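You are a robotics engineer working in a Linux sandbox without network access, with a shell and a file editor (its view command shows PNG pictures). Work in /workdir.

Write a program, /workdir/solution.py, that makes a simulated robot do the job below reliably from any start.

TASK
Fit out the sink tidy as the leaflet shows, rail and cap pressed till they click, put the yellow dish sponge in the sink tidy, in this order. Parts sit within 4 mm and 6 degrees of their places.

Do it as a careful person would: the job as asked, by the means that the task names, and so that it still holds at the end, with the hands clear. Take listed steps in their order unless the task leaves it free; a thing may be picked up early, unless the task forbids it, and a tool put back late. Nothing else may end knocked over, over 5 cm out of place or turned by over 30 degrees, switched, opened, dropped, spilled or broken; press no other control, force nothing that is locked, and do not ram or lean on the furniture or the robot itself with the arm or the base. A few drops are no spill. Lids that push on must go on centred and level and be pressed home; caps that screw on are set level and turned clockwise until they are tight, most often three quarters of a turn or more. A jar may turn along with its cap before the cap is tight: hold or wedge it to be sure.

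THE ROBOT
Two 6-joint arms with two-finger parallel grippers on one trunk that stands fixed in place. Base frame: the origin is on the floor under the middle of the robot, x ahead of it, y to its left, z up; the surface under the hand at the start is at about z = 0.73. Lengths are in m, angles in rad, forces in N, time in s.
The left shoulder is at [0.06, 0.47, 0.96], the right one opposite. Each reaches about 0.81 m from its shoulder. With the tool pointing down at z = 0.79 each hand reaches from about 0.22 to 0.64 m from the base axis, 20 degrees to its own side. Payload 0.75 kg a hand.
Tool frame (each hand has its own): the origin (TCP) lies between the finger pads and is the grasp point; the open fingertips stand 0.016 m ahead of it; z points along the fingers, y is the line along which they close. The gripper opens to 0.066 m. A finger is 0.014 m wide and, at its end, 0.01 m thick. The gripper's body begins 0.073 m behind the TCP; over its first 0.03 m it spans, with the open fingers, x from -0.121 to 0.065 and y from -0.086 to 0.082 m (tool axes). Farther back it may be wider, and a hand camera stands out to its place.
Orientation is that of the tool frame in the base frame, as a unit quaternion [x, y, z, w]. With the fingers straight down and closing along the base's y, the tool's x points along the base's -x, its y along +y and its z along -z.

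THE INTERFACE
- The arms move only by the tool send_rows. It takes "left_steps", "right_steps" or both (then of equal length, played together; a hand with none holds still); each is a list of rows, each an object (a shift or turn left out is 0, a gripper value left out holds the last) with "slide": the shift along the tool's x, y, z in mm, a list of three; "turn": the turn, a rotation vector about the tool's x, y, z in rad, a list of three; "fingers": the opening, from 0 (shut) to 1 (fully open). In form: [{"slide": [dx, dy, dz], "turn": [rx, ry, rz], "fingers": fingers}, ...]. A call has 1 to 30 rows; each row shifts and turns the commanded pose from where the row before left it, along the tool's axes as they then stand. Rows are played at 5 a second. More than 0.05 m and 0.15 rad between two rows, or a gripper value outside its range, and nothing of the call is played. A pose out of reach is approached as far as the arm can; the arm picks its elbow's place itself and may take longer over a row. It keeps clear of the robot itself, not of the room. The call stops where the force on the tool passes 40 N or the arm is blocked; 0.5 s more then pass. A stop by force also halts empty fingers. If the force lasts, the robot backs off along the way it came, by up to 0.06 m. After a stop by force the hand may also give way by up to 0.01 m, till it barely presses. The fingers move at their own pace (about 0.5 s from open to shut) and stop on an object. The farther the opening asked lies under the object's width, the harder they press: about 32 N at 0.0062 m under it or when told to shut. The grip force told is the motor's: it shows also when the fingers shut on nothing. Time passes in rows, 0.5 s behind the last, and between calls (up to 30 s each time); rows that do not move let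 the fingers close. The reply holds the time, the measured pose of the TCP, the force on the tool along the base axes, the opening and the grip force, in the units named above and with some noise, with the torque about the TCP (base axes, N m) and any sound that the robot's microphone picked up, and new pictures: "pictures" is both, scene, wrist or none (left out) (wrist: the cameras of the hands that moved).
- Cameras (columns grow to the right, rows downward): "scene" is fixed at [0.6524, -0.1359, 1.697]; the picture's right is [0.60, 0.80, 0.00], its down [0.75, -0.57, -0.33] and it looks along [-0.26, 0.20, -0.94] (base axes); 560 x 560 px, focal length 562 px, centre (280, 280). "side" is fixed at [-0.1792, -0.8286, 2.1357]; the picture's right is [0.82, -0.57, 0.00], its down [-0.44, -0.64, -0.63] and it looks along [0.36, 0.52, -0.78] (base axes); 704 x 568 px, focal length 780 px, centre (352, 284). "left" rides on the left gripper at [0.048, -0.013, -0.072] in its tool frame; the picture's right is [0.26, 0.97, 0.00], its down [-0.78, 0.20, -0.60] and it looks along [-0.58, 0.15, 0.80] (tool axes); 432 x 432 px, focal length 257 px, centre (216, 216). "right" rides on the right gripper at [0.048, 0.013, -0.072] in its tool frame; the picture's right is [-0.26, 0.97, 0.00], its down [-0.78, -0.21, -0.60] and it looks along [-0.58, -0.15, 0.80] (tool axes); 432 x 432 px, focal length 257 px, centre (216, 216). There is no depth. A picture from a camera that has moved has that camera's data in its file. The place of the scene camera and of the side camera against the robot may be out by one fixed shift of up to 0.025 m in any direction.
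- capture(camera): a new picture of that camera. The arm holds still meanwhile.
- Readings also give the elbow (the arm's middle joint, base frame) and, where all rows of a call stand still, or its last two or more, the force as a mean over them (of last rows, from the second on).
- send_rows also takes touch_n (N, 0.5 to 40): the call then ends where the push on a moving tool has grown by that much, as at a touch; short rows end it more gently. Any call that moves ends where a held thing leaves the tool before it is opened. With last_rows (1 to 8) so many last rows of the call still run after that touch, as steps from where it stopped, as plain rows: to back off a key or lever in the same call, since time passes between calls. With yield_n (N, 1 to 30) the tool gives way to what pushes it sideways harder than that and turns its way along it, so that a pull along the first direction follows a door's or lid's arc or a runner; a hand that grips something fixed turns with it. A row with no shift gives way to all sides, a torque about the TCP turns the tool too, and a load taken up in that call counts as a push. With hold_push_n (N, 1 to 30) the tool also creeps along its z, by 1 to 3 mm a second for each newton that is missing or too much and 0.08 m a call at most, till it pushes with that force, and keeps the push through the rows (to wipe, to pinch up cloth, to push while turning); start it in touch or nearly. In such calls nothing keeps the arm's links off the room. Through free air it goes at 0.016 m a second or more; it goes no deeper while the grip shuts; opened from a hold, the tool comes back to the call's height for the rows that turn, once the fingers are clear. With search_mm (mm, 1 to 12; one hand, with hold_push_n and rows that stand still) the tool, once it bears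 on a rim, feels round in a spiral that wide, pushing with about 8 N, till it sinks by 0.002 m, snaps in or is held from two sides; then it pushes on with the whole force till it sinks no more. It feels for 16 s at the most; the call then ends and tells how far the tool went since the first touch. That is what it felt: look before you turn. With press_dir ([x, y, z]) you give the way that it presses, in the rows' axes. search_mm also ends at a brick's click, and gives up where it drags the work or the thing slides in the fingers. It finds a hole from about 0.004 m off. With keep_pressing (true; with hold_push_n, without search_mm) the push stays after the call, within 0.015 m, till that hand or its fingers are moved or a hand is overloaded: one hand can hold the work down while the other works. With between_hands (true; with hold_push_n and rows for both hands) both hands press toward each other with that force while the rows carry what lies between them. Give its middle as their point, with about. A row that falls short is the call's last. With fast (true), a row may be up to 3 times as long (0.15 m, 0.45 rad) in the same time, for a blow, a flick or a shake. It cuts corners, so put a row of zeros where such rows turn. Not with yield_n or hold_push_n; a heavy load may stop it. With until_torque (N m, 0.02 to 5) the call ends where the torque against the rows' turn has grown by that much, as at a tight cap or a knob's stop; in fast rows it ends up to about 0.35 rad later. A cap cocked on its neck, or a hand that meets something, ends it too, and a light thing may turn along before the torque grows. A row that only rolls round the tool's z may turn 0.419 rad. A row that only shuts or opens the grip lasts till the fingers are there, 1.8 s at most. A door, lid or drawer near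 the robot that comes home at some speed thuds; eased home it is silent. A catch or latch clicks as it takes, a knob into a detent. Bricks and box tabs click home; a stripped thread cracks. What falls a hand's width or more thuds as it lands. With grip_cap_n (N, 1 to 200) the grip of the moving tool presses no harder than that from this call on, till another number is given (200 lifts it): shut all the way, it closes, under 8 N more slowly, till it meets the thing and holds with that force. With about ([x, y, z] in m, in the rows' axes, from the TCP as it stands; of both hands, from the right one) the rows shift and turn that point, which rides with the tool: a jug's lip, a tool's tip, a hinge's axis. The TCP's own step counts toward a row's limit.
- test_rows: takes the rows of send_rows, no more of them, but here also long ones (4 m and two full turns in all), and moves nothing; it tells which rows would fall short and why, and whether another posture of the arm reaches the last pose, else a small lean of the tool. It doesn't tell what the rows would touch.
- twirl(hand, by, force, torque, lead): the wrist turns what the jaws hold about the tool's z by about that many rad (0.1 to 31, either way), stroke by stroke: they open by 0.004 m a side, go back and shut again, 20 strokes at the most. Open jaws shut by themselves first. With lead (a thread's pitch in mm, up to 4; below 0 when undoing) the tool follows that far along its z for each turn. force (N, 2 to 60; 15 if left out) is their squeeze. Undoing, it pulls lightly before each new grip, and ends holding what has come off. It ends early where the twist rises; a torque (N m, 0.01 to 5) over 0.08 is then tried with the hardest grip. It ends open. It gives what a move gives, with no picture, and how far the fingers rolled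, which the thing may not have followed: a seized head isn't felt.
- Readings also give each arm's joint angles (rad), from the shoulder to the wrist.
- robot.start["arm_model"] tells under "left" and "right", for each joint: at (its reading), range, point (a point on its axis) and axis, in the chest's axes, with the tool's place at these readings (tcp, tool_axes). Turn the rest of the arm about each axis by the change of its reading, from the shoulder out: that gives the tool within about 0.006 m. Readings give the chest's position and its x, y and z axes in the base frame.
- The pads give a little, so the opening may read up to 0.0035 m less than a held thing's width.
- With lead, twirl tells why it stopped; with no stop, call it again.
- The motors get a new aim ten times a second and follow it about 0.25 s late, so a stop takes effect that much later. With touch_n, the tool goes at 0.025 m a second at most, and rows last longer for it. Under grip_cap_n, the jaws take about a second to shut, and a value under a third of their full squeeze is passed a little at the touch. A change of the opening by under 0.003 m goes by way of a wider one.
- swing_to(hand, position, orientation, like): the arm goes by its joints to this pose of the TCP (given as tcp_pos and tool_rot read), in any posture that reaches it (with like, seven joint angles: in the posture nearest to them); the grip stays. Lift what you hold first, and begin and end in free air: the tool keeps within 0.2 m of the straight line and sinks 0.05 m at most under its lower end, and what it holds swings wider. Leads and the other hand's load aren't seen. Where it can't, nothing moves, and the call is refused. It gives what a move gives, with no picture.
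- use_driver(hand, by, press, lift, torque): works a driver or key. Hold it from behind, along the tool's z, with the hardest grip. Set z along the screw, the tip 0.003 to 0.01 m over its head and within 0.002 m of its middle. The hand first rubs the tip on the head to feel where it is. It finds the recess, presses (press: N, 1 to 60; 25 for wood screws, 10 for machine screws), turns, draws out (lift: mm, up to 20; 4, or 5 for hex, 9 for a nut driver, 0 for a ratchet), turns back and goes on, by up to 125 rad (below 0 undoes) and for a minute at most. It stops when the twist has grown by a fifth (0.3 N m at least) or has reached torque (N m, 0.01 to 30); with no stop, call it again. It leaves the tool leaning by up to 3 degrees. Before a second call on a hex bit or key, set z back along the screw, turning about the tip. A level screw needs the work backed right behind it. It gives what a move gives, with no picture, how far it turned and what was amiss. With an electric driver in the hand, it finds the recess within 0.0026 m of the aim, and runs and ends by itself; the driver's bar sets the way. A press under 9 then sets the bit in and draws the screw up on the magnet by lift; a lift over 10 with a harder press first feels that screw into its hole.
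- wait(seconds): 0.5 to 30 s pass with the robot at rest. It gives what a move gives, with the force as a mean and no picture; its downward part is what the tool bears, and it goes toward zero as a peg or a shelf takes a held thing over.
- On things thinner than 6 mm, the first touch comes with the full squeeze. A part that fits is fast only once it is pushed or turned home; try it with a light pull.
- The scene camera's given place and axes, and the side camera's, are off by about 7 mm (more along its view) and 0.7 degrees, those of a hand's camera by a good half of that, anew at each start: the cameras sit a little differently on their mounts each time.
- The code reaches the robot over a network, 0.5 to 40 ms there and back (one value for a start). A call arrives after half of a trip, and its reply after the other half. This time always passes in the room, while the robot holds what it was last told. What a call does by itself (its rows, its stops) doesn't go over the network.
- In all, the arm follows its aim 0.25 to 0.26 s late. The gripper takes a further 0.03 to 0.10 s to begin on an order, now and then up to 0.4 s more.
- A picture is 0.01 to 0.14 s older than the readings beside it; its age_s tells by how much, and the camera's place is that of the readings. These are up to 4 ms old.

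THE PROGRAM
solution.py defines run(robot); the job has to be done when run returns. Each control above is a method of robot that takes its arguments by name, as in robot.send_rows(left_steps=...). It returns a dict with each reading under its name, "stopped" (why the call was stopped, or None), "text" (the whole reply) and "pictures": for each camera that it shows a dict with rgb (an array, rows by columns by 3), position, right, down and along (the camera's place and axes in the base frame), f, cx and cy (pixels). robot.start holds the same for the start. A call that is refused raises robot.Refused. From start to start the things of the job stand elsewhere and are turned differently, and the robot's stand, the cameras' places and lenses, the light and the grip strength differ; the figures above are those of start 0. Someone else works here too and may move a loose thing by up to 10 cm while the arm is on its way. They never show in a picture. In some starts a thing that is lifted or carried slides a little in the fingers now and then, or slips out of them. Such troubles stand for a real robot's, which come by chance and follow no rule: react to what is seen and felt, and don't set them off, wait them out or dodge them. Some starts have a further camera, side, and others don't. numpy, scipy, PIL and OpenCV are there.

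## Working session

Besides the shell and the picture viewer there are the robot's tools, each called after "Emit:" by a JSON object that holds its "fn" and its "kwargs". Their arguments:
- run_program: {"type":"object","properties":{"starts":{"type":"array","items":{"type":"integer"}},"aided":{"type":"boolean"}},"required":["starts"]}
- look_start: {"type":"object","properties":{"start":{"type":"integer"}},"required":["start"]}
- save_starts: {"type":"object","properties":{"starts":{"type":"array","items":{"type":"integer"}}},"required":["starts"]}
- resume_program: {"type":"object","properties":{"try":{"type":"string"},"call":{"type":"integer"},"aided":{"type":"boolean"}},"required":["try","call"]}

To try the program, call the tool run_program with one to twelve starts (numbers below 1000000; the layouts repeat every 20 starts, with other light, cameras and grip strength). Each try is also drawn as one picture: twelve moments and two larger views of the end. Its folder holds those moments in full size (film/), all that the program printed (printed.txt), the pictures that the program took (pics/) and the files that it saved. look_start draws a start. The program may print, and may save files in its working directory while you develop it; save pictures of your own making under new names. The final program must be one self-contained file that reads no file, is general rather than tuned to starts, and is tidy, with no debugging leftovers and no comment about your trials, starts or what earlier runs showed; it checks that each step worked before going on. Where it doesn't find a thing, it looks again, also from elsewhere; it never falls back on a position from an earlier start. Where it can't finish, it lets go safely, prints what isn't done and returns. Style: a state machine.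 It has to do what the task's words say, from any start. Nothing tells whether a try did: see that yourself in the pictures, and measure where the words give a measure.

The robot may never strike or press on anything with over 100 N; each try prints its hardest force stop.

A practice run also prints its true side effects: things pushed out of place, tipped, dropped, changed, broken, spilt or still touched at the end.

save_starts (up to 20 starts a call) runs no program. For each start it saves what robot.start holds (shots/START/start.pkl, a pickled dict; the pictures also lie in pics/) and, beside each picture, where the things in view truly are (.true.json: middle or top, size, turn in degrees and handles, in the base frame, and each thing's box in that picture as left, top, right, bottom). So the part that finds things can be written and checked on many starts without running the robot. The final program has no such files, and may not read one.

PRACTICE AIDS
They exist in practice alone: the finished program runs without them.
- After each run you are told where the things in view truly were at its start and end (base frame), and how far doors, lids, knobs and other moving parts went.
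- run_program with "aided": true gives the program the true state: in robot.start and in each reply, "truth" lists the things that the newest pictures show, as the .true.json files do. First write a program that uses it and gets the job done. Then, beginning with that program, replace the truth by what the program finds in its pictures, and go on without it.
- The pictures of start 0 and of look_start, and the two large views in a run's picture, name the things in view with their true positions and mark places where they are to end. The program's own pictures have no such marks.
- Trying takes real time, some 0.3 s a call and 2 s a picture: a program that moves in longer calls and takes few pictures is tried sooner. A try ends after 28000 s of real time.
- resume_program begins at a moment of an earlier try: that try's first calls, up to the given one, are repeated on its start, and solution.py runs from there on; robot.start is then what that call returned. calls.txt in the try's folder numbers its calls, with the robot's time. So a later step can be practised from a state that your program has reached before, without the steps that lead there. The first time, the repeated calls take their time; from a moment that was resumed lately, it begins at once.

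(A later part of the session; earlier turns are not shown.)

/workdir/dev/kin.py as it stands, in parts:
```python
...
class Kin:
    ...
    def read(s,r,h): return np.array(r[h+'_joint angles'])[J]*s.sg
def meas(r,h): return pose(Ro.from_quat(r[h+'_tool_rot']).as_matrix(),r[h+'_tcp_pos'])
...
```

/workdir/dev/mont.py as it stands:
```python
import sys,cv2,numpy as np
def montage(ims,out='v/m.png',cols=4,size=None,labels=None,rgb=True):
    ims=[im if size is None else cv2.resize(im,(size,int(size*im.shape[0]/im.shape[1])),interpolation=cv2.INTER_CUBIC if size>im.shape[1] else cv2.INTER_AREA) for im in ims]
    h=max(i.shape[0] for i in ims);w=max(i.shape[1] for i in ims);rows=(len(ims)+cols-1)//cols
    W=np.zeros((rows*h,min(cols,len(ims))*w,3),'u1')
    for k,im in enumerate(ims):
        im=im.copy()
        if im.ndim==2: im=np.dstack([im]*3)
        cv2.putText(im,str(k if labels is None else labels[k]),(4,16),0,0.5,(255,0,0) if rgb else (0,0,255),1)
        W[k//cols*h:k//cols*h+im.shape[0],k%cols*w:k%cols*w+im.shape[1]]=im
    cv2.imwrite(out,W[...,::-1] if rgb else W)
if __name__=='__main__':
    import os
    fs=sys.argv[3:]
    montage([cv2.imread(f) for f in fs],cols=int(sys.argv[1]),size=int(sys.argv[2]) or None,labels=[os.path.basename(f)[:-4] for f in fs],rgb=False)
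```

View /workdir/v/m.png

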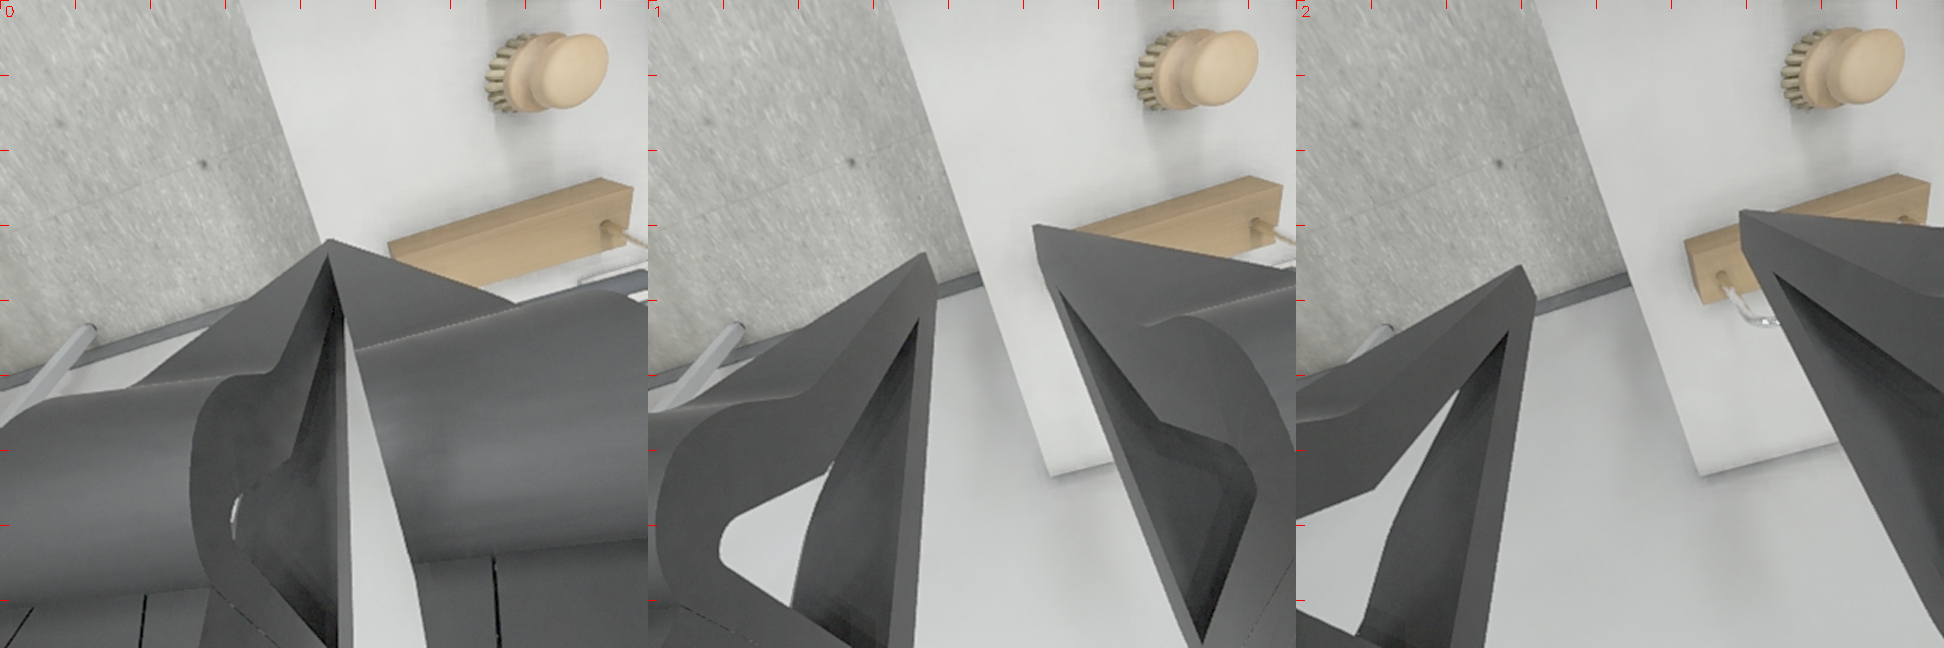

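```bash
cd /workdir; mkdir -p src; cat > src/a_geom.py <<'E'
import cv2
import numpy as np
from scipy.ndimage import map_coordinates
from scipy.spatial import ConvexHull
from scipy.spatial.transform import Rotation

DEG = np.pi / 180
MM = 0.001
TABLE_Z = 0.73
UP = np.array([0.0, 0.0, 1.0])
HANDS = ("left", "right")
inv = np.linalg.inv
norm = np.linalg.norm


# ---------------------------------------------------------------- poses

def rot(v):
    return cv2.Rodrigues(np.asarray(v, float))[0]


def rotvec(T):
    return Rotation.from_matrix(T[:3, :3]).as_rotvec()


def pose(R=None, p=(0, 0, 0)):
    T = np.eye(4)
    if R is not None:
        T[:3, :3] = R
    T[:3, 3] = p
    return T


def shift(x, y=None, z=None):
    return pose(None, x if y is None else (x, y, z))


def rx(a):
    c, s = np.cos(a), np.sin(a)
    return np.array([[1, 0, 0], [0, c, -s], [0, s, c]])


def ry(a):
    c, s = np.cos(a), np.sin(a)
    return np.array([[c, 0, s], [0, 1, 0], [-s, 0, c]])


def rz(a):
    c, s = np.cos(a), np.sin(a)
    return np.array([[c, -s, 0], [s, c, 0], [0, 0, 1]])


def on_table(x, y, yaw=0.0):
    return pose(rz(yaw), (x, y, TABLE_Z))


def yaw_of(T):
    return np.arctan2(T[1, 0], T[0, 0])


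def tilt_of(T):
    return np.arccos(np.clip(T[2, 2], -1, 1))


def wrap(a, period=2 * np.pi):
    return (a + period / 2) % period - period / 2


def apply(T, points):
    return np.asarray(points, float) @ T[:3, :3].T + T[:3, 3]


def nudge(T, d):
    """T shifted by d[:3] and turned by d[3:] about its own origin, in base axes."""
    return pose(rot(d[3:]) @ T[:3, :3], T[:3, 3] + d[:3])


def gap(A, B):
    """The nudge that takes A to B."""
    return np.r_[B[:3, 3] - A[:3, 3], rotvec(B @ inv(A))]


def tool_pose(p, yaw=0.0, pitch=0.0, roll=0.0):
    """Fingers down, turned by yaw; pitch leans them to the way the camera faces, roll sideways."""
    return pose(rz(yaw) @ ry(np.pi - pitch) @ rx(roll), p)


E
cat > src/b_shape.py <<'E'
# ---------------------------------------------------------------- shapes

NOTHING, BLUE, ORANGE, WOOD, BLACK, YELLOW, PALE, STEEL, SLOT, RIM, HOLE, CHROME, BRISTLE, MASK = range(14)


class Shape:
    """A rigid union of convex solids, each given as (material, corner points)."""

    def __init__(self, solids):
        self.points = np.vstack([p for _, p in solids])
        self.material = np.array([m for m, _ in solids])
        planes, first, edges, faces, owner, count = [], [], [], [], [], 0
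        for k, (_, points) in enumerate(solids):
            hull = ConvexHull(points)
            first.append(sum(map(len, planes)))
            planes.append(np.unique(hull.equations.round(6), axis=0))
            for i, j in np.argwhere(hull.neighbors > np.arange(len(hull.neighbors))[:, None]):
                a, b = hull.equations[i], hull.equations[hull.neighbors[i, j]]
                if a[:3] @ b[:3] < 0.99999:
                    edges.append(np.delete(hull.simplices[i], j) + count)
                    faces.append((a, b))
                    owner.append(k)
            count += len(points)
        self.planes, self.first = np.vstack(planes), np.array(first)
        self.edges, self.faces, self.owner = np.array(edges), np.array(faces), np.array(owner)
        self.centres = np.array([np.mean(p, axis=0) for _, p in solids])
        self.middle = (self.points.min(0) + self.points.max(0)) / 2
        self.radius = norm(self.points - self.middle, axis=1).max()

    def cast(self, origin, rays):
        """Depth and solid that each ray meets first; inf where it meets none."""
        depth, solid = np.full(len(rays), np.inf), np.zeros(len(rays), int)
        near = norm(np.cross(rays, self.middle - origin), axis=1) < self.radius * norm(rays, axis=1)
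        if near.any():
            slope = self.planes[:, :3].astype("f4") @ rays[near].T.astype("f4") + np.float32(1e-12)
            t = -(self.planes @ np.r_[origin, 1]).astype("f4")[:, None] / slope
            enter = np.maximum.reduceat(np.where(slope < 0, t, -9), self.first)
            leave = np.minimum.reduceat(np.where(slope > 0, t, 9), self.first)
            enter = np.where((enter < leave) & (enter > 0), enter, np.inf)
            depth[near], solid[near] = enter.min(0), enter.argmin(0)
        return depth, solid

    def distance(self, points):
        """A lower bound of each point's distance from the shape, below zero inside."""
        return np.maximum.reduceat(self.planes[:, :3] @ points.T + self.planes[:, 3:], self.first).min(0)


def box(x0, x1, y0, y1, z0, z1):
    return MM * np.array([(x, y, z) for x in (x0, x1) for y in (y0, y1) for z in (z0, z1)], float)


def disc(r, z, x=0.0, y=0.0, n=24):
    a = np.arange(n) * 2 * np.pi / n
    r = r * (1 + 3.3 / n ** 2)
    return MM * np.c_[x + r * np.cos(a), y + r * np.sin(a), np.full(n, z)]


def turned(profile, x=0.0, y=0.0, n=24):
    """A convex solid of revolution from (radius, height) pairs."""
    return np.vstack([disc(r, z, x, y, n) for r, z in profile])


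def rounded(hx, hy, r, z, x=0.0, y=0.0):
    a = np.array([k * 90 + j * 30 for k in range(4) for j in range(4)]) * DEG
    sx, sy = np.repeat([1, -1, -1, 1], 4), np.repeat([1, 1, -1, -1], 4)
    return MM * np.c_[x + sx * (hx - r) + r * np.cos(a), y + sy * (hy - r) + r * np.sin(a), np.full(16, z)]


def rod(a, b, r, n=16):
    a, b = np.array(a, float) * MM, np.array(b, float) * MM
    u = (b - a) / norm(b - a)
    circle = disc(r, 0, n=n) @ np.array([np.cross([0, 1, 0], u), [0, 1, 0], u])
    return np.vstack([a + circle, b + circle])


E
cat > src/d_view.py <<'E'
# ---------------------------------------------------------------- pictures

def ramp(x, low, high):
    return np.clip((x - low) / (high - low), 0, 1)


def looks_like(colour):
    """How well white-balanced colours fit each material, from 0 to 1."""
    r, g, b = np.moveaxis(colour, -1, 0)
    cold = (b - r) / (b + r + 0.12)
    blue, warm = ramp(cold, 0.05, 0.13), ramp(-cold, 0.08, 0.18)
    green = (g + 0.02) / (r + 0.02)
    grey = (1 - blue) * (1 - warm)
    black = ramp(g, 0.52, 0.36) * (1 - warm) * ramp(cold, 0.16, 0.09)
    pale = grey * ramp(g, 0.3, 0.45)
    one = np.ones_like(r)
    return np.stack([one, blue, warm * ramp(green, 0.76, 0.66), warm * ramp(green, 0.58, 0.66) * ramp(green, 1.0, 0.92),
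                     black, warm * ramp(green, 0.9, 0.98), pale, np.maximum(pale, 0.5 * blue), 1 - warm, blue, 1 - warm, one,
                     ramp(-cold, 0.02, 0.08), one], -1)


class View:
    """One picture, with the place of its camera as the robot gave it."""

    def __init__(self, name, picture):
        self.name = name
        self.given = pose(np.array([picture[k] for k in ("right", "down", "along")]).T, picture["position"])
        self.given[:3, :3] = rot(rotvec(self.given))
        self.T = self.given.copy()
        self.f, self.centre = picture["f"], np.array([picture["cx"], picture["cy"]]) - 0.5
        self.rgb = picture["rgb"]
        self.size = np.array(self.rgb.shape[1::-1])
        self.colour = self.rgb.astype("f4") / self.white().astype("f4")

    def white(self):
        """The colour of the bare table, or failing that of the pale parts of the picture."""
        pixels = np.mgrid[0:self.size[0]:6, 0:self.size[1]:6].reshape(2, -1).T
        colours = self.rgb[pixels[:, 1], pixels[:, 0]].astype(float)
        spots = self.on_plane(pixels, TABLE_Z)
        pale = (np.ptp(colours, axis=1) < 0.26 * colours.max(1)) & (colours[:, 1] > 0.6 * np.percentile(colours[:, 1], 93))
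        table = pale & (abs(spots[:, 0] - 0.48) < 0.24) & (abs(spots[:, 1]) < 0.45)
        colours = colours[table if table.sum() > 150 else pale if pale.any() else slice(None)]
        return np.median(colours[colours[:, 1] >= np.percentile(colours[:, 1], 35)], axis=0) + 1

    def project(self, points):
        local = (np.asarray(points) - self.T[:3, 3]) @ self.T[:3, :3]
        return local[..., :2] / np.maximum(local[..., 2:], 1e-3) * self.f + self.centre

    def depth(self, points):
        return (np.asarray(points) - self.T[:3, 3]) @ self.T[:3, 2]

    def rays(self, pixels):
        flat = (np.asarray(pixels, float) - self.centre) / self.f
        return np.concatenate([flat, np.ones_like(flat[..., :1])], -1) @ self.T[:3, :3].T

    def on_plane(self, pixels, z):
        rays = self.rays(pixels)
        return self.T[:3, 3] + rays * (z - self.T[2, 3]) / np.minimum(rays[..., 2:], -1e-3)

    def inside(self, pixels, margin=0):
        return np.all((pixels >= margin) & (pixels <= self.size - 1 - margin), axis=-1)

    def sample(self, pixels):
        return np.stack([map_coordinates(self.colour[..., c], [pixels[..., 1], pixels[..., 0]], order=1, mode="nearest")
                         for c in range(3)], -1)

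    def cast(self, scene, pixels):
        """Depth, scene entry and material seen at the pixels; scene lists (shape, pose)."""
        rays = self.rays(pixels)
        depth, which, material = np.full(len(rays), np.inf), np.full(len(rays), -1), np.zeros(len(rays), int)
        for k, (shape, T) in enumerate(scene):
            d, solid = shape.cast(apply(inv(T), self.T[:3, 3]), rays @ T[:3, :3])
            hit = d < depth
            depth[hit], which[hit], material[hit] = d[hit], k, shape.material[solid[hit]]
        return depth, which, material


class Outline:
    """Points on the visible outlines of one shape in one view, and the picture's edges that match them."""

    def __init__(self, view, scene, k, spacing=4.0):
        shape, T = scene[k]
        facing = shape.faces @ np.r_[apply(inv(T), view.T[:3, 3]), 1] > 0
        index = np.flatnonzero((facing[:, 0] != facing[:, 1]) & (shape.material[shape.owner] != MASK))
        ends = apply(T, shape.points[shape.edges[index]])
        depth = view.depth(ends)
        index, ends = index[depth.min(1) > 0.015], ends[depth.min(1) > 0.015]
        length = np.minimum(norm(np.diff(view.project(ends), axis=1)[:, 0], axis=1), 1000)
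        marks = np.arange(spacing / 2, length.sum(), spacing)
        e = np.searchsorted(np.cumsum(length), marks)
        self.edge, self.along = index[e], (np.cumsum(length)[e] - marks) / length[e]
        corners = shape.points[shape.edges[self.edge]]
        self.local = corners[:, 0] + self.along[:, None] * (corners[:, 1] - corners[:, 0])
        points = apply(T, self.local)
        self.pixel = view.project(points)
        tangent = np.diff(view.project(ends[e]), axis=1)[:, 0]
        self.normal = tangent[:, ::-1] * [1, -1] / (norm(tangent, axis=1)[:, None] + 1e-9)
        inward = view.project(points + 0.01 * (apply(T, shape.centres[shape.owner[self.edge]]) - points)) - self.pixel
        self.normal *= np.where((inward * self.normal).sum(1) > 0, -1, 1)[:, None]
        self.inner = shape.material[shape.owner[self.edge]]
        self.keep(view.inside(self.pixel, 3))
        n, depth = len(self.edge), view.depth(apply(T, self.local))
        d, which, material = view.cast(scene, np.vstack([self.pixel + s * self.normal for s in (-0.4, 0.4, 2.0)]))
        d, which, material = d.reshape(3, n), which.reshape(3, n), material.reshape(3, n)
        self.outer = material[1]
        seen = (which[0] == k) & (material[0] == self.inner) & (d[0] > depth - 0.004) & (d[1] > depth - 0.004)
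        self.keep(seen & (material[1] == material[2]) & contrasts(self.inner, self.outer))

    def keep(self, chosen):
        for key, value in vars(self).items():
            setattr(self, key, value[chosen])

    def match(self, view, reach):
        """Looks up to reach pixels to both sides of each point for an edge with the right colours."""
        steps = np.arange(-np.ceil(reach) - 2.5, np.ceil(reach) + 2.6, 0.5)
        line = self.pixel[:, None] + steps[:, None] * self.normal[:, None]
        side = (self.normal[:, ::-1] * [1, -1])[:, None]
        colour = sum(view.sample(line + s * side) for s in (-1, 0, 1)) / 3
        n, rows = len(steps), np.arange(len(self.pixel))
        change = colour[:, 5:n - 3] - colour[:, 3:n - 5]
        light = change.mean(2)
        strength = np.sqrt(light ** 2 + 4 * ((change - light[..., None]) ** 2).mean(2))
        fits = looks_like(colour)
        inner, outer = fits[rows, :, self.inner], fits[rows, :, self.outer]
        fit = np.maximum(inner[:, :n - 8], inner[:, 1:n - 7]) * np.maximum(outer[:, 8:], outer[:, 7:-1])
        own = np.isin(self.inner, COLOURED) & (self.outer == NOTHING)
        fit[own] *= (1 - np.minimum(inner[own, 8:], inner[own, 7:-1])) * (1 - 0.9 * fits[own, 8:, BLACK])
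        darker = np.isin(self.inner, (BLACK, SLOT, HOLE))
        fit[darker] *= light[darker] > 0
        fit[self.inner == RIM] *= light[self.inner == RIM] < 0
        peak = (strength[:, 1:-1] >= strength[:, :-2]) & (strength[:, 1:-1] > strength[:, 2:])
        quality = peak * fit[:, 1:-1] * np.sqrt(ramp(strength[:, 1:-1], 0.015, 0.2)) * view.inside(line[:, 5:-5], 2)
        best = (quality * np.exp(-0.5 * (steps[5:-5] / (0.7 * reach)) ** 2)).argmax(1)
        a, b, c = (strength[rows, best + j] for j in range(3))
        self.offset = steps[best + 5] + 0.25 * (a - c) / np.minimum(a - 2 * b + c, -1e-9) * peak[rows, best]
        self.quality = np.where(quality[rows, best] > 0.2, quality[rows, best], 0)
        self.target = self.pixel + self.offset[:, None] * self.normal
        return self


COLOURED = (BLUE, ORANGE, WOOD, BLACK, YELLOW, BRISTLE)


def contrasts(inner, outer):
    """Whether an outline between these two materials shows in a picture."""
    alike = (inner == outer) | (outer == MASK) | ((inner == PALE) & (outer == NOTHING)) | (inner == RIM) & (outer != BLUE)
    return ~(alike | (inner == BLUE) & np.isin(outer, (RIM, HOLE)))


E
cat > dev/models.py <<'E'
DIM=dict(tx=128,ty=66,tz=36,tr=7,bx=125,by=63,br=5,lip=3,wall=4,dx=60,dt=1.5,dz=34,sx0=-106,sx1=44,sy=74,sr=8,sz=34,hr=4.5,hz=32.5,floor=3,
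 gx=86,gy=58,gz=11,gt=1.5,s0=70,sw=1.5,sa=6,sb=48,kx0=82,kx1=93,ky=17,kz0=44,kz1=60,
 fx0=-3.5,fx1=3.5,fy0=0,fy1=1,fz=16,fX0=-14,fX1=22,fY0=1.5,fY1=16,
 rb=26,rb0=24,l0=32,l1=66,sh=78,sh1=86,sr1=22,sh2=92,sr2=14,cz=97,cr=13,nr=9,nz=107,
 capr=14,capz=18,capn=4.5,capt=27,
 br0=25,br1=20,brz=20,bh=21.5,bz1=32,bz2=42,bn=12,kz=48,kr=18,kz2=54,kz3=72,kr2=18,kr3=13,
 rl=76,rr=4,rz=115,sl=50,slr=7.5,bend=18,wx=95,wy=25,wz=40)
def tidy(d):
    g=lambda *k:[d[x] for x in k]
    tx,ty,tz,tr,bx,by,br,lip,w,dx,dt,dz=g('tx','ty','tz','tr','bx','by','br','lip','wall','dx','dt','dz')
    lo,hi,top=rounded(bx,by,br,0),rounded(tx,ty,tr,tz-lip),rounded(tx,ty,tr,tz-1)
    il,it=rounded(bx-2.5,by-2.5,br-2.5,0),rounded(tx-w,ty-w,tr-w,tz)
    mid=rounded(tx-1.2,ty-1.2,tr-1.2,tz)
    S=[(BLUE,np.vstack([lo,lo+[0,0,d['floor']*MM]]))]
    for k in range(4):
        for i in ([4*k+j for j in range(4)],[4*k+3,(4*k+4)%16]):
            S.append((BLUE,np.vstack([a[i] for a in (lo,hi,top,mid,il,it)])))
    S+=[(BLUE,box(dx-dt,dx+dt,-by+1,by-1,1,dz)),(BLUE,box(dx,bx-1,-dt,dt,1,dz))]
    S+=[(RIM,box(dx-dt,dx+dt,-by+5,by-5,dz,dz+.05)),(RIM,box(dx+4,bx-5,-dt,dt,dz,dz+.05))]
    for x in g('sx0','sx1'):
        S+=[(BLUE,turned([(d['sr'],0),(d['sr'],d['sz'])],x,d['sy'],16)),(HOLE,turned([(d['hr'],d['sz']),(d['hr'],d['sz']+.05)],x,d['sy'],16))]
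    return S
def grid(d):
    S=[(STEEL,box(-d['gx'],d['gx'],-d['gy'],d['gy'],d['gz']-d['gt'],d['gz']))]
    for x in np.linspace(-d['s0'],d['s0'],11):
        for s in(1,-1): S.append((SLOT,box(x-d['sw'],x+d['sw'],s*d['sa'],s*d['sb'],d['gz'],d['gz']+.05)))
    for s in(1,-1):
        x,h=s*(d['kx0']+d['kx1'])/2,(d['kx1']-d['kx0'])/2
        S.append((BLACK,np.vstack([rounded(h-e,d['ky']-e,3.5-e,z,x) for e,z in((2,d['kz0']),(0,d['kz0']+2),(0,d['kz1']-2),(2,d['kz1']))])))
        S.append((MASK,box(s*84,s*87,-16,16,d['gz'],d['kz0'])))
    return S
def finger(d,s):
    P=[(x,s*y,d['fz']) for x in(d['fx0'],d['fx1']) for y in(d['fy0'],d['fy1'])]+[(x,s*y,-25) for x in(d['fX0'],d['fX1']) for y in(d['fY0'],d['fY1'])]
    Q=[(x,s*y,-22) for x in(-14,23) for y in(0,19)]+[(x,s*y,z) for x,z in((-19,-50),(36,-36),(36,-50),(20,-66),(-19,-66)) for y in(0,26)]
    return [(BLACK,MM*np.array(P,float)),(MASK,MM*np.array(Q,float))]
def bottle(d):
    r=d['rb']
    return [(ORANGE,turned([(d['rb0'],0),(r,3),(r,d['l0'])])),(PALE,turned([(r,d['l0']),(r,d['l1'])])),(ORANGE,turned([(r,d['l1']),(r,d['sh']),(d['sr1'],d['sh1']),(d['sr2'],d['sh2'])])),
      (ORANGE,turned([(d['cr'],d['sh2']),(d['cr'],d['cz'])],n=16)),(ORANGE,turned([(d['nr'],d['cz']),(d['nr'],d['nz']-1.2),(d['nr']-1.2,d['nz'])],n=16))]
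def cap(d): return [(BLACK,turned([(d['capr'],0),(d['capr'],d['capz']-1),(d['capr']-1,d['capz'])])),(BLACK,turned([(d['capn'],d['capz']),(d['capn']-.7,d['capt'])],n=12))]
def brush(d): return [(BRISTLE,turned([(d['br0'],0),(d['br1'],d['brz'])])),(WOOD,turned([(d['bh']-2,d['brz']),(d['bh'],d['brz']+3),(d['bh'],d['bz1']),(d['bn'],d['bz2'])])),
   (WOOD,turned([(d['bn'],d['kz']),(d['kr'],d['kz2']),(d['kr2'],d['kz3']),(d['kr3'],77),(4,78)]))]
def rail(d):
    S=[(BLACK,rod((-d['sl'],0,d['rz']),(d['sl'],0,d['rz']),d['slr']))];b=d['bend']
    for s in(1,-1):
        P=[(d['rl'],0)]+[(d['rl']-b+b*np.cos(a),d['rz']-b+b*np.sin(a)) for a in np.linspace(0,np.pi/2,4)]+[(d['sl'],d['rz'])]
        S+=[(CHROME,rod((s*p[0],0,p[1]),(s*q[0],0,q[1]),d['rr'],12)) for p,q in zip(P,P[1:])]
    return S
def block(d): return [(WOOD,box(-d['wx'],d['wx'],-d['wy'],d['wy'],0,d['wz']))]
BUILD={'tidy':tidy,'grid':grid,'f+':lambda d:finger(d,1),'f-':lambda d:finger(d,-1),'bottle':bottle,'cap':cap,'brush':brush,'rail':rail,'block':block}
E
cat > dev/lib0.py <<'E'
import sys,pickle,json,glob,os,time
sys.path.insert(0,'/workdir/dev')
for f in('src/a_geom.py','src/b_shape.py','src/d_view.py','dev/models.py'): exec(open('/workdir/'+f).read())
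from mont import montage
from kin import Kin,meas
np.set_printoptions(precision=2,suppress=True,linewidth=200)
if os.path.exists('/workdir/dev/dim.json'): DIM.update(json.load(open('/workdir/dev/dim.json')))
def truth(s):
    T={}
    for f in glob.glob(f'/workdir/shots/{s%20}/pics/*.true.json'):
        for t in json.load(open(f))['things']:
            if 'centre' in t and 'yaw' in t: T[t['name']]=on_table(*t['centre'][:2],t['yaw']*DEG)
    return dict(tidy=T['sink tidy']@shift(0,-.008,0),grid=T['drain grid'],bottle=T['soap bottle'],cap=T['soap cap'],brush=T['pot brush'],rail=T['cloth rail']@shift(0,0,.008),block=T['cloth rail'])
def draw(v,outs,z=2,gam=.7):
    im=cv2.resize(np.uint8(255*(v.rgb/255.)**gam),None,fx=z,fy=z,interpolation=cv2.INTER_CUBIC)
    for o in outs:
        for p,q,w in zip(o.pixel,o.target,o.quality):
            P=lambda p:tuple(np.int32(((p+.5)*z-.5)*8))
            if w>0: cv2.line(im,P(p),P(q),(255,255,0),1,cv2.LINE_AA,3)
            cv2.circle(im,P(p),6,(0,255,0) if w>0 else (255,0,0),-1,cv2.LINE_AA,3)
    return im
E
cat > dev/ba.py <<'E'
from lib0 import *
import scipy.sparse as sp, scipy.sparse.linalg as spl
# free camera pose per view, planar object poses per start, mount per start/hand, shared dims
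def load(runs):
    V=[]
    for path,s in runs:
        L=pickle.load(open(path,'rb'))
        if isinstance(L,dict): L=[('start',L,None,None)]
        for i,(tag,r,c,hh) in enumerate(L):
            for n,p in (r.get('pictures') or {}).items():
                if n in HANDS and tag not in('other','self'):
                    v=View(n,p);v.s=s;v.i=i;v.path=path;v.read=meas(r,n);v.w=r[n+'_width'];v.mount0=inv(meas(L[0][1],n))@View(n,L[0][1]['pictures'][n]).given;v.r={k:x for k,x in r.items() if k!='pictures'};v.tag=tag;V.append(v)
    return V
def scene_of(v,O,SH,M):
    tool=v.T@inv(M[v.s,v.name])
    sc=[(SH[n],O[v.s][n]) for n in O[v.s]]+[(SH['f+'],tool@shift(0,v.w/2,0)),(SH['f-'],tool@shift(0,-v.w/2,0))]
    return sc,list(O[v.s])+['f+','f-']
def step(V,O,M,reach,use,dims=(),free=(),sig=None):
    SH={n:Shape(b(DIM)) for n,b in BUILD.items()}
    dP={}
    for n in use:
        P=[]
        for k in dims:
            d=dict(DIM);d[k]+=.05;P.append((np.vstack([p for _,p in BUILD[n](d)])-SH[n].points)/.05)
        dP[n]=np.array(P).reshape(len(dims),len(SH[n].points),3)
    col={};N=len(dims)
    def C(key,n):
        nonlocal N
        if key not in col: col[key]=N;N+=n
        return col[key]+np.arange(n)
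    blocks=[];st={}
    for iv,v in enumerate(V):
        sc,names=scene_of(v,O,SH,M);v.outs=[];v.n=0
        for k,n in enumerate(names):
            if n not in use: continue
            o=Outline(v,sc,k)
            if len(o.pixel)<5: continue
            o.match(v,min(reach,4) if n=='grid' else reach);v.outs.append(o)
            T=sc[k][1];P=apply(T,o.local);z=v.depth(P)
            g=(np.c_[o.normal,-((o.pixel-v.centre)*o.normal).sum(1)/v.f]*(v.f/z)[:,None])@v.T[:3,:3].T
            w=o.quality/(1+(o.offset/max(.5,reach/3))**2)*np.where(np.isin(o.inner,(CHROME,BRISTLE,RIM,STEEL)),.25,1)
            st.setdefault(n,[]).append(np.c_[o.offset,o.quality,o.inner]);v.n+=(o.quality>0).sum()*(n[0]!='f')
            e=SH[n].edges[o.edge];dl=dP[n][:,e[:,0]]*(1-o.along[:,None])+dP[n][:,e[:,1]]*o.along[:,None]
            Jd=np.einsum('dnk,nk->nd',dl,g@T[:3,:3]);Jc=-np.c_[g,np.cross(P-v.T[:3,3],g)]
            if n[0]=='f':
                tool=v.T@inv(M[v.s,v.name]);Jc=np.c_[Jc[:,:3]@tool[:3,:3],Jc[:,3:]@tool[:3,:3]];cols=np.r_[np.arange(len(dims)),C(('m',v.s,v.name),6)];Jm=np.c_[Jd,Jc]
            else:
                cols=np.r_[np.arange(len(dims)),C(('v',iv),6)];Jm=np.c_[Jd,Jc]
                if n in free: cols=np.r_[cols,C(('o',v.s,n),3)];Jm=np.c_[Jm,g[:,:2],np.cross(P-T[:3,3],g)[:,2]]
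            blocks.append((cols,Jm.T@(Jm*w[:,None]),Jm.T@(w*o.offset)))
    H=np.zeros((N,N));b=np.zeros(N)
    for c,h,g in blocks: H[np.ix_(c,c)]+=h;b[c]+=g
    for i,k in enumerate(dims): H[i,i]+=3
    for key,c in col.items():
        if key[0]=='v': v=V[key[1]];e=gap(v.T,v.given);s=np.r_[[.008]*3,[.05]*3]/(3 if reach>6 else 1)
        if key[0]=='m': e=gap(M[key[1:]],[v for v in V if (v.s,v.name)==key[1:]][0].mount0);s=np.r_[[.0025]*3,[.005]*3]
        if key[0]=='o': e=gap(O[key[1]][key[2]],truth(key[1])[key[2]])[[0,1,5]];s=np.array([.0005,.0005,.006])
        i=c+np.arange(len(s));H[i,i]+=1/s**2;b[i]+=e/s**2
    x=np.linalg.solve(H,b)
    for i,k in enumerate(dims): DIM[k]+=x[i]
    for key,c in col.items():
        if key[0]=='v': V[key[1]].T=nudge(V[key[1]].T,x[c:c+6])
        if key[0]=='m': M[key[1:]]=nudge(M[key[1:]],x[c:c+6])
        if key[0]=='o': O[key[1]][key[2]]=nudge(O[key[1]][key[2]],np.r_[x[c:c+2],0,0,0,x[c+2]])
    print(reach,{n:'%d %.2f %.2f'%(len(a),(a[:,1]>0).mean(),np.median(abs(a[a[:,1]>0,0]))) for n,a in((n,np.vstack(a)) for n,a in st.items())},flush=True)
def rnd(ks): print({k:round(float(DIM[k]),2) for k in ks})
def savedim(): json.dump(DIM,open('/workdir/dev/dim.json','w'))
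E
cat > dev/ba1.py <<'E'
from ba import *
V=load([(f'/workdir/shots/{s}/start.pkl',s) for s in range(20)])
L=pickle.load(open('/workdir/runs/006_start13/log.pkl','rb'))
for i in (43,44,45,46):
    r=L[i][1];v=View('right',r['pictures']['right']);v.s=13;v.w=r['right_width'];v.mount0=[u for u in V if u.s==13 and u.name=='right'][0].mount0;V.append(v)
O={s:truth(s) for s in range(20)};M={(v.s,v.name):v.mount0.copy() for v in V}
F=['fx0','fx1','fy0','fy1','fz','fX0','fX1','fY0','fY1']
for r in (20,20,20,12,12,8,5,3,3,2,2): step(V,O,M,r,['f+','f-'],F)
rnd(F);savedim()
E=np.array([gap(v.mount0,M[v.s,v.name]) for v in V[:40]]);print(E.mean(0)*1e3,E.std(0)*1e3)
montage([draw(v,v.outs,1.5) for v in V[:4]+V[-4:-2]],cols=3)
E
time python3 dev/ba1.py
```

```text
20 {'f+': '1850 0.85 7.06', 'f-': '1848 0.93 6.49'}
20 {'f+': '1956 0.96 0.80', 'f-': '2013 0.98 0.83'}
20 {'f+': '1954 0.97 0.14', 'f-': '1999 0.98 0.16'}
12 {'f+': '1962 0.97 0.11', 'f-': '1991 0.97 0.13'}
12 {'f+': '1950 0.97 0.10', 'f-': '1989 0.97 0.10'}
8 {'f+': '1956 0.97 0.10', 'f-': '1984 0.96 0.10'}
5 {'f+': '1947 0.96 0.09', 'f-': '1989 0.95 0.09'}
3 {'f+': '1955 0.96 0.09', 'f-': '2002 0.95 0.08'}
3 {'f+': '1957 0.96 0.09', 'f-': '2003 0.95 0.08'}
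2 {'f+': '1967 0.95 0.09', 'f-': '2000 0.95 0.08'}
2 {'f+': '1961 0.96 0.09', 'f-': '2009 0.94 0.08'}
{'fx0': -1.13, 'fx1': 8.76, 'fy0': -0.07, 'fy1': 1.59, 'fz': 15.56, 'fX0': -15.29, 'fX1': 17.02, 'fY0': 3.74, 'fY1': 18.98}
[ 0.01  0.04 -0.01 -0.47  0.01  0.46] [3.37 2.43 3.77 2.3  1.77 3.8 ]
real	0m15.010s
user	0m7.424s
sys	0m5.586s
```

View /workdir/v/m.png

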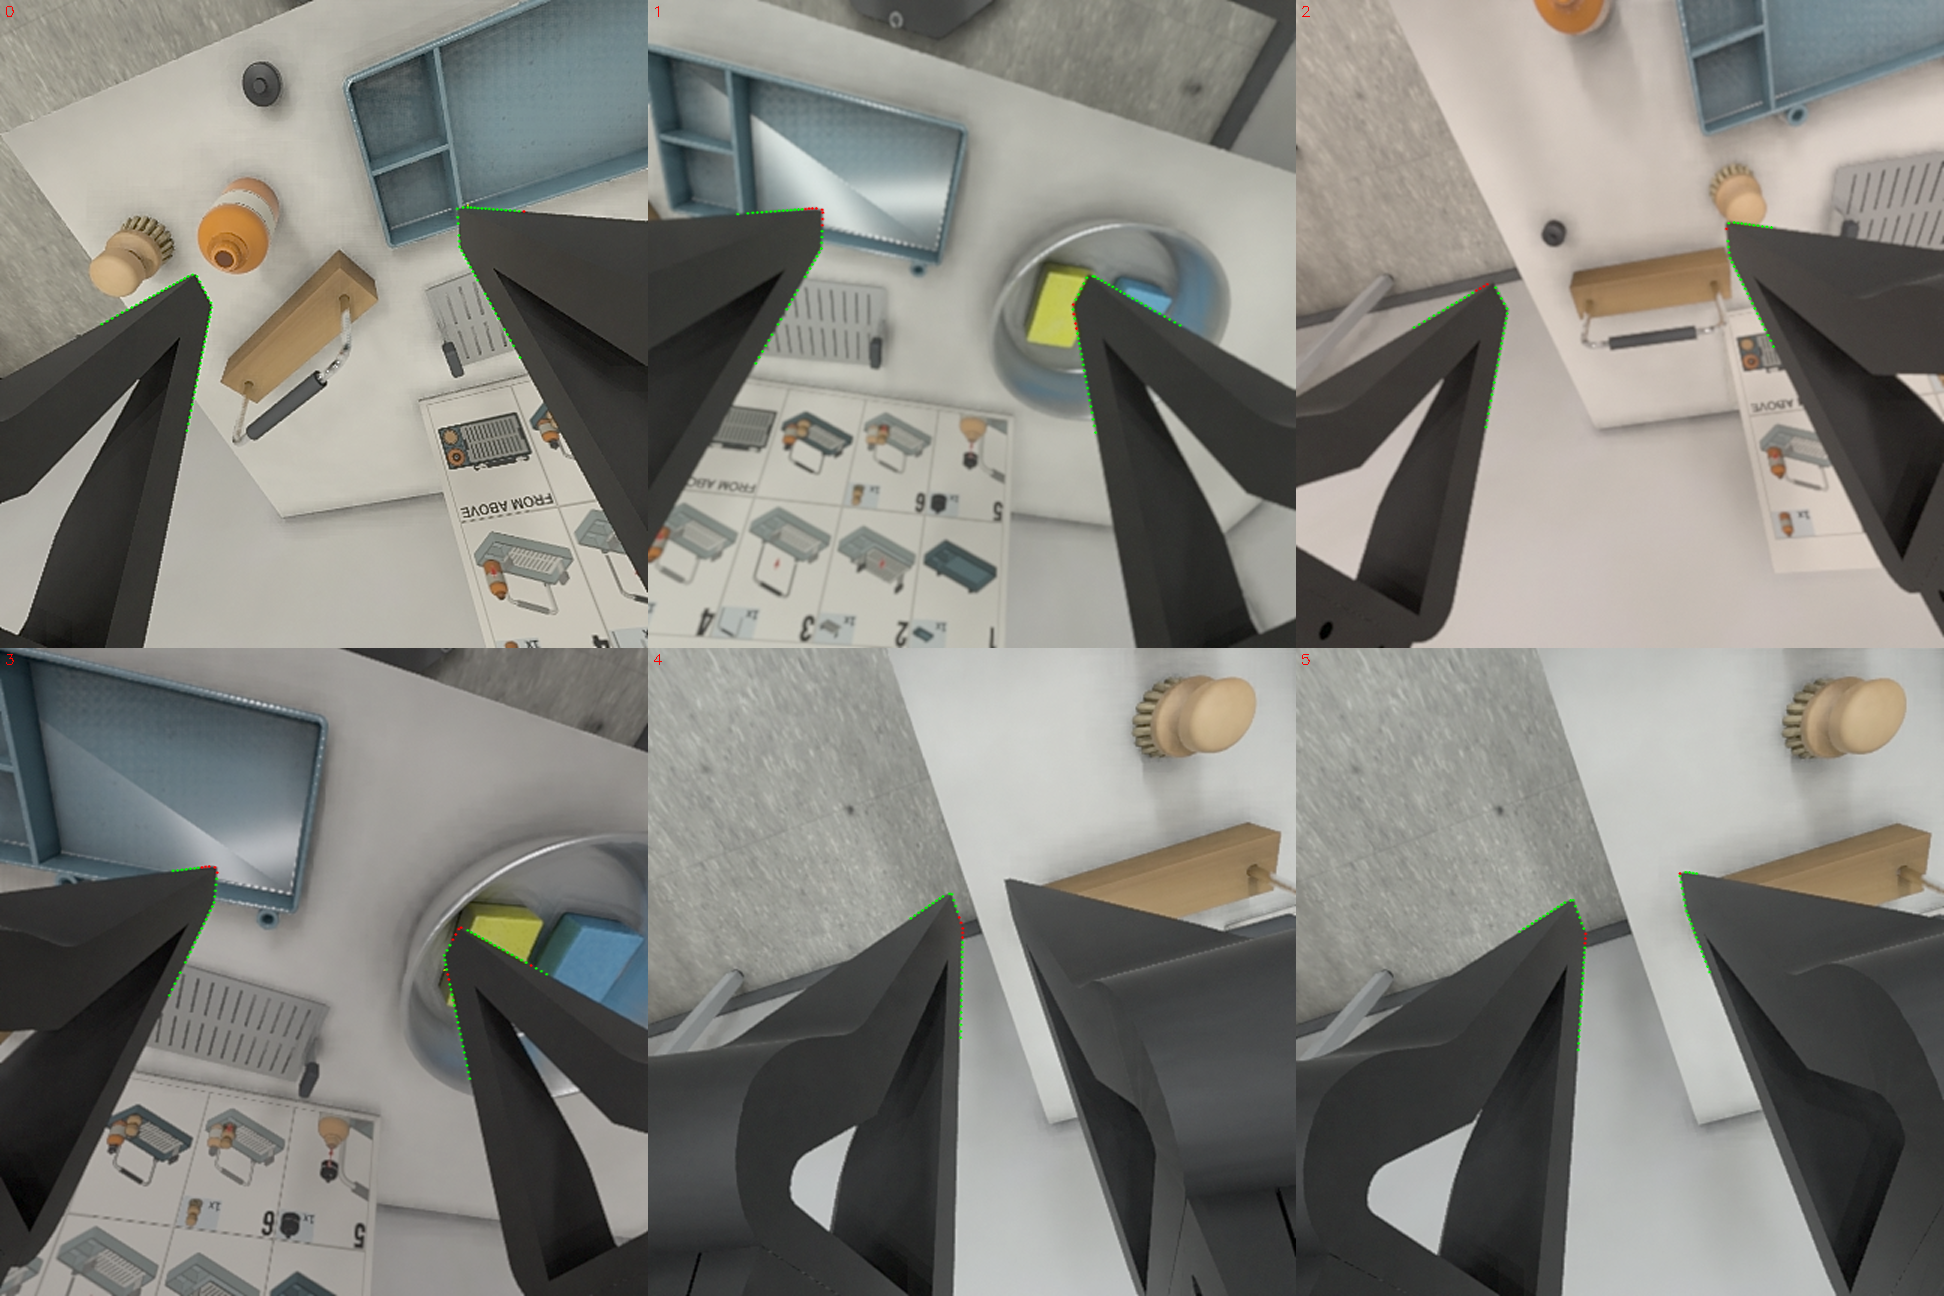

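```bash
cd /workdir
cat > dev/fm.py <<'E'
from ba import *
from scipy.optimize import minimize
V=load([(f'/workdir/shots/{s}/start.pkl',s) for s in (0,13)])
L=pickle.load(open('/workdir/runs/006_start13/log.pkl','rb'))
for i in (42,43,44,45,46):
    r=L[i][1];v=View('right',r['pictures']['right']);v.s=13;v.w=r['right_width'];v.mount0=V[2].mount0;V.append(v)
O={s:truth(s) for s in (0,13)};M={(v.s,v.name):v.mount0.copy() for v in V}
for r in (20,20,12,5,3): step(V,O,M,r,['f+','f-'])
for v in V:
    v.T=M[v.s,v.name];v.dark=(v.colour[...,1]<.36)
def solids(p,s):
    d=DIM
    A=[(x,y,d['fz']) for x in(d['fx0'],d['fx1']) for y in(d['fy0'],d['fy1'])]+[(x,y,-25) for x in(d['fX0'],d['fX1']) for y in(d['fY0'],d['fY1'])]
    B=A[4:]+[(p[0],y,p[1]) for y in p[2:4]]+[(p[4],y,p[5]) for y in p[6:8]]+[(p[8],y,p[9]) for y in p[10:12]]+[(p[12],y,p[13]) for y in p[14:16]]
    return [np.array(Q)*[1,s,1]*MM+0 for Q in(A,B)]
def mask(v,p):
    m=np.zeros((432,432),'u1')
    for s in(1,-1):
        for Q in solids(p,s): cv2.fillConvexPoly(m,cv2.convexHull(np.int32(np.clip(v.project(Q+[0,s*v.w/2,0]),-3000,3000))),1)
    return m>0
p0=np.array([27,-36,5,22, 28,-48,6,24, -24,-52,6,24, 10,-66,6,24.])
def cost(p): return sum((lambda m:((m&~v.dark)[100:].sum()*.3+(~m&v.dark)[120:].sum()))(mask(v,p)) for v in V)+5*((p-p0)**2).sum()
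p=p0.copy();c=cost(p);rng=np.random.default_rng(0)
for i in range(1500):
    q=p+rng.normal(0,1,16)*(rng.random(16)<.2);e=cost(q)
    if e<c:p,c=q,e
print(p.round(0),c)
ims=[]
for v in V[:2]+V[4:]:
    im=np.uint8(255*(v.rgb/255.)**.6);cv2.drawContours(im,cv2.findContours(np.uint8(mask(v,p)),cv2.RETR_LIST,1)[0],-1,(255,0,0));ims.append(im)
montage(ims,cols=7,size=260)
E
time python3 dev/fm.py
```

```text
20 {'f+': '245 0.91 7.50', 'f-': '327 0.94 6.52'}
20 {'f+': '290 0.96 1.04', 'f-': '349 0.98 0.27'}
12 {'f+': '301 0.98 0.11', 'f-': '354 0.95 0.12'}
5 {'f+': '302 0.97 0.10', 'f-': '356 0.94 0.08'}
3 {'f+': '302 0.97 0.10', 'f-': '357 0.94 0.08'}
[ 26. -37.   5.  19.  30. -49.   6.  25. -26. -56.   7.  24.  10. -67.   8.  24.] 30294.042972237476
real	0m6.736s
user	0m6.541s
sys	0m0.254s
```

View /workdir/v/m.png

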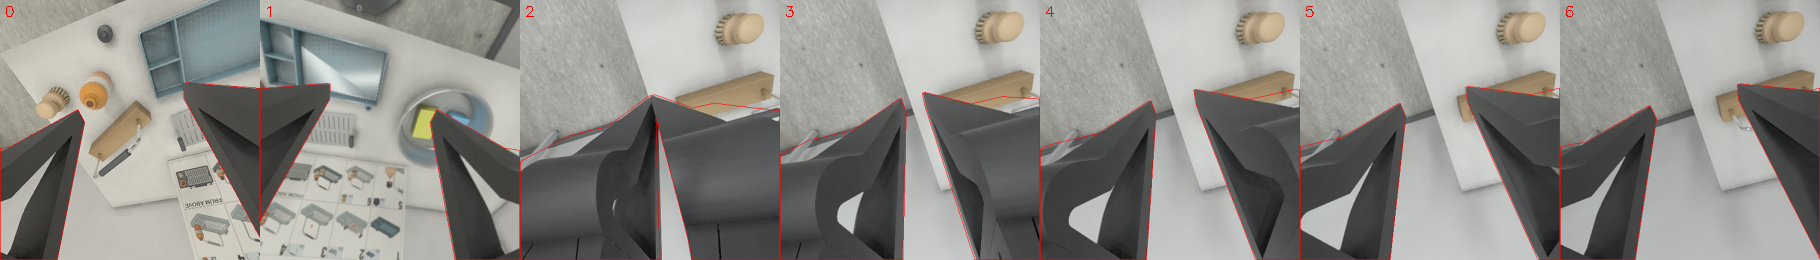

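```bash
cd /workdir; python3 - <<'E'
s=open('dev/models.py').read()
import re
old=s[s.index("    Q=[(x,s*y,-22)"):s.index("    return [(BLACK,MM*np.array(P")]
s=s.replace(old,"    Q=P[4:]+[(x,s*y,z) for x,z,ys in((25,-37,(5,19)),(30,-49,(6,25)),(-26,-56,(7,24)),(10,-67,(8,24))) for y in ys]\n")
open('dev/models.py','w').write(s)
E
cat > dev/ba2.py <<'E'
from ba import *
V=load([(f'/workdir/runs/005_start{s}/log.pkl',s) for s in (13,0,6)]+[('/workdir/runs/006_start13/log.pkl',13),('/workdir/runs/004_start2/log.pkl',2)])
O={s:truth(s) for s in (13,0,6,2)};M={(v.s,v.name):v.mount0.copy() for v in V}
S=[v for v in V if v.i==0]
for r in (20,20,12,5,3): step(S,O,M,r,['f+','f-'])
for v in V: v.T=v.given@inv(v.mount0)@M[v.s,v.name]
for r in (25,25,15,10): step(V,O,M,r,['tidy','bottle','block','cap'])
pickle.dump((V,O,M),open('/workdir/dev/st.pkl','wb'))
montage([draw(v,v.outs,1.1) for v in V[3:100:12]],cols=4)
E
time python3 dev/ba2.py
```

```text
Traceback (most recent call last):
  File "/workdir/dev/ba2.py", line 2, in <module>
    V=load([(f'/workdir/runs/005_start{s}/log.pkl',s) for s in (13,0,6)]+[('/workdir/runs/006_start13/log.pkl',13),('/workdir/runs/004_start2/log.pkl',2)])
  File "/workdir/dev/ba.py", line 9, in load
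    for i,(tag,r,c,hh) in enumerate(L):
          ^^^^^^^^^^^^
ValueError: not enough values to unpack (expected 4, got 3)

real	0m15.592s
user	0m1.737s
sys	0m13.998s
```

View /workdir/v/m.png

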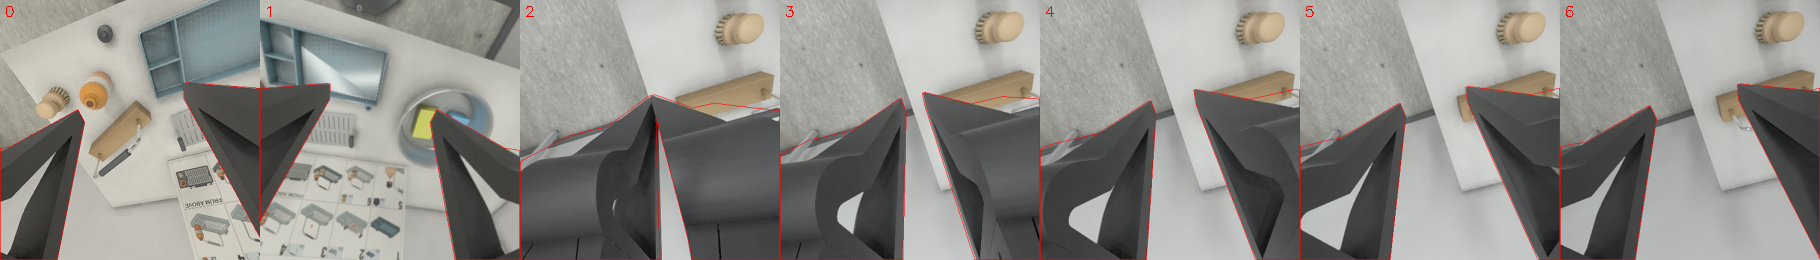

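```bash
cd /workdir; sed -i 's/for i,(tag,r,c,hh) in enumerate(L)/for i,(tag,r,*_) in enumerate(L)/' dev/ba.py
python3 - <<'E'
s=open('src/d_view.py').read()
s=s.replace('''        self.colour = self.rgb.astype("f4") / self.white().astype("f4")
''','''        self.white = self.table_colour()
''').replace("def white(self)","def table_colour(self)")
s=s.replace('''        return np.stack([map_coordinates(self.colour[..., c], [pixels[..., 1], pixels[..., 0]], order=1, mode="nearest")
                         for c in range(3)], -1)''','''        """White-balanced colours at the pixels."""
        return np.stack([map_coordinates(self.rgb[..., c], [pixels[..., 1], pixels[..., 0]], "f4", order=1, mode="nearest")
                         for c in range(3)], -1) / self.white''')
open('src/d_view.py','w').write(s)
E
cat > py <<'E'
#!/bin/bash
export MALLOC_MMAP_THRESHOLD_=1000000000 MALLOC_TRIM_THRESHOLD_=2000000000 OPENBLAS_NUM_THREADS=1 PYTHONPATH=/workdir/dev
exec python3 "$@"
E
chmod +x py; time ./py dev/ba2.py
```

```text
Traceback (most recent call last):
  File "/workdir/dev/ba2.py", line 1, in <module>
    from ba import *
  File "/workdir/dev/ba.py", line 1, in <module>
    from lib0 import *
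  File "/workdir/dev/lib0.py", line 3, in <module>
    for f in('src/a_geom.py','src/b_shape.py','src/d_view.py','dev/models.py'): exec(open('/workdir/'+f).read())
                                                                                ~~~~^^^^^^^^^^^^^^^^^^^^^^^^^^^^
  File "<string>", line 1, in <module>
ModuleNotFoundError: No module named 'cv2'

real	0m0.085s
user	0m0.063s
sys	0m0.020s
```

View /workdir/v/m.png

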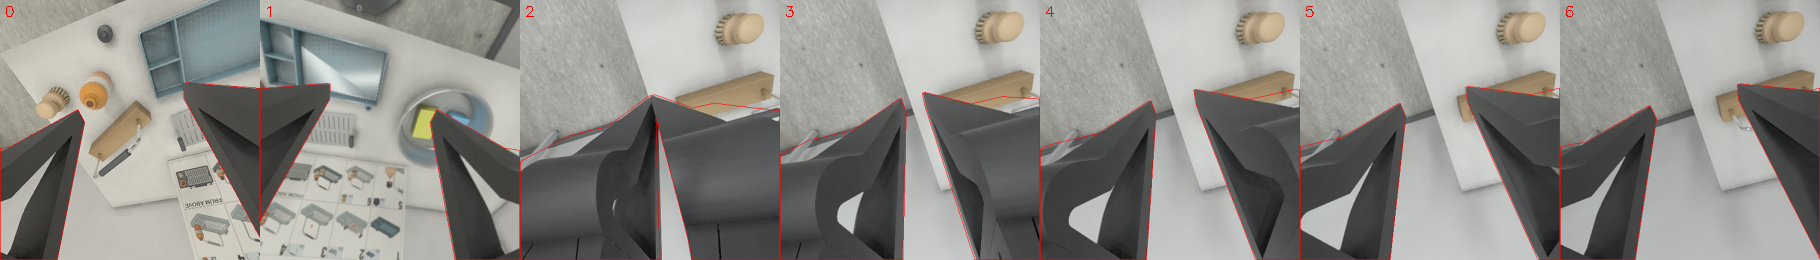

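```bash
cd /workdir; sed -i 's#PYTHONPATH=/workdir/dev#PYTHONPATH=/workdir/dev:$PYTHONPATH#' py; time ./py dev/ba2.py
```

```text
20 {'f+': '678 0.90 6.88', 'f-': '665 0.94 6.98'}
20 {'f+': '669 0.98 0.45', 'f-': '633 0.97 0.34'}
12 {'f+': '671 0.99 0.13', 'f-': '641 0.95 0.15'}
5 {'f+': '674 0.98 0.08', 'f-': '650 0.94 0.11'}
3 {'f+': '675 0.98 0.07', 'f-': '651 0.93 0.08'}
25 {'tidy': '32325 0.84 6.53', 'block': '5797 0.86 5.87', 'bottle': '2802 0.77 6.91', 'cap': '676 0.86 5.87'}
25 {'tidy': '31758 0.89 1.48', 'block': '5722 0.95 0.52', 'bottle': '2895 0.86 1.95', 'cap': '696 0.94 1.16'}
15 {'tidy': '31640 0.89 1.04', 'block': '5585 0.97 0.39', 'bottle': '2894 0.87 1.50', 'cap': '715 0.97 1.00'}
10 {'tidy': '31669 0.88 0.95', 'block': '5760 0.97 0.35', 'bottle': '2898 0.87 1.39', 'cap': '713 0.97 0.91'}
real	0m36.450s
user	0m31.525s
sys	0m4.524s
```

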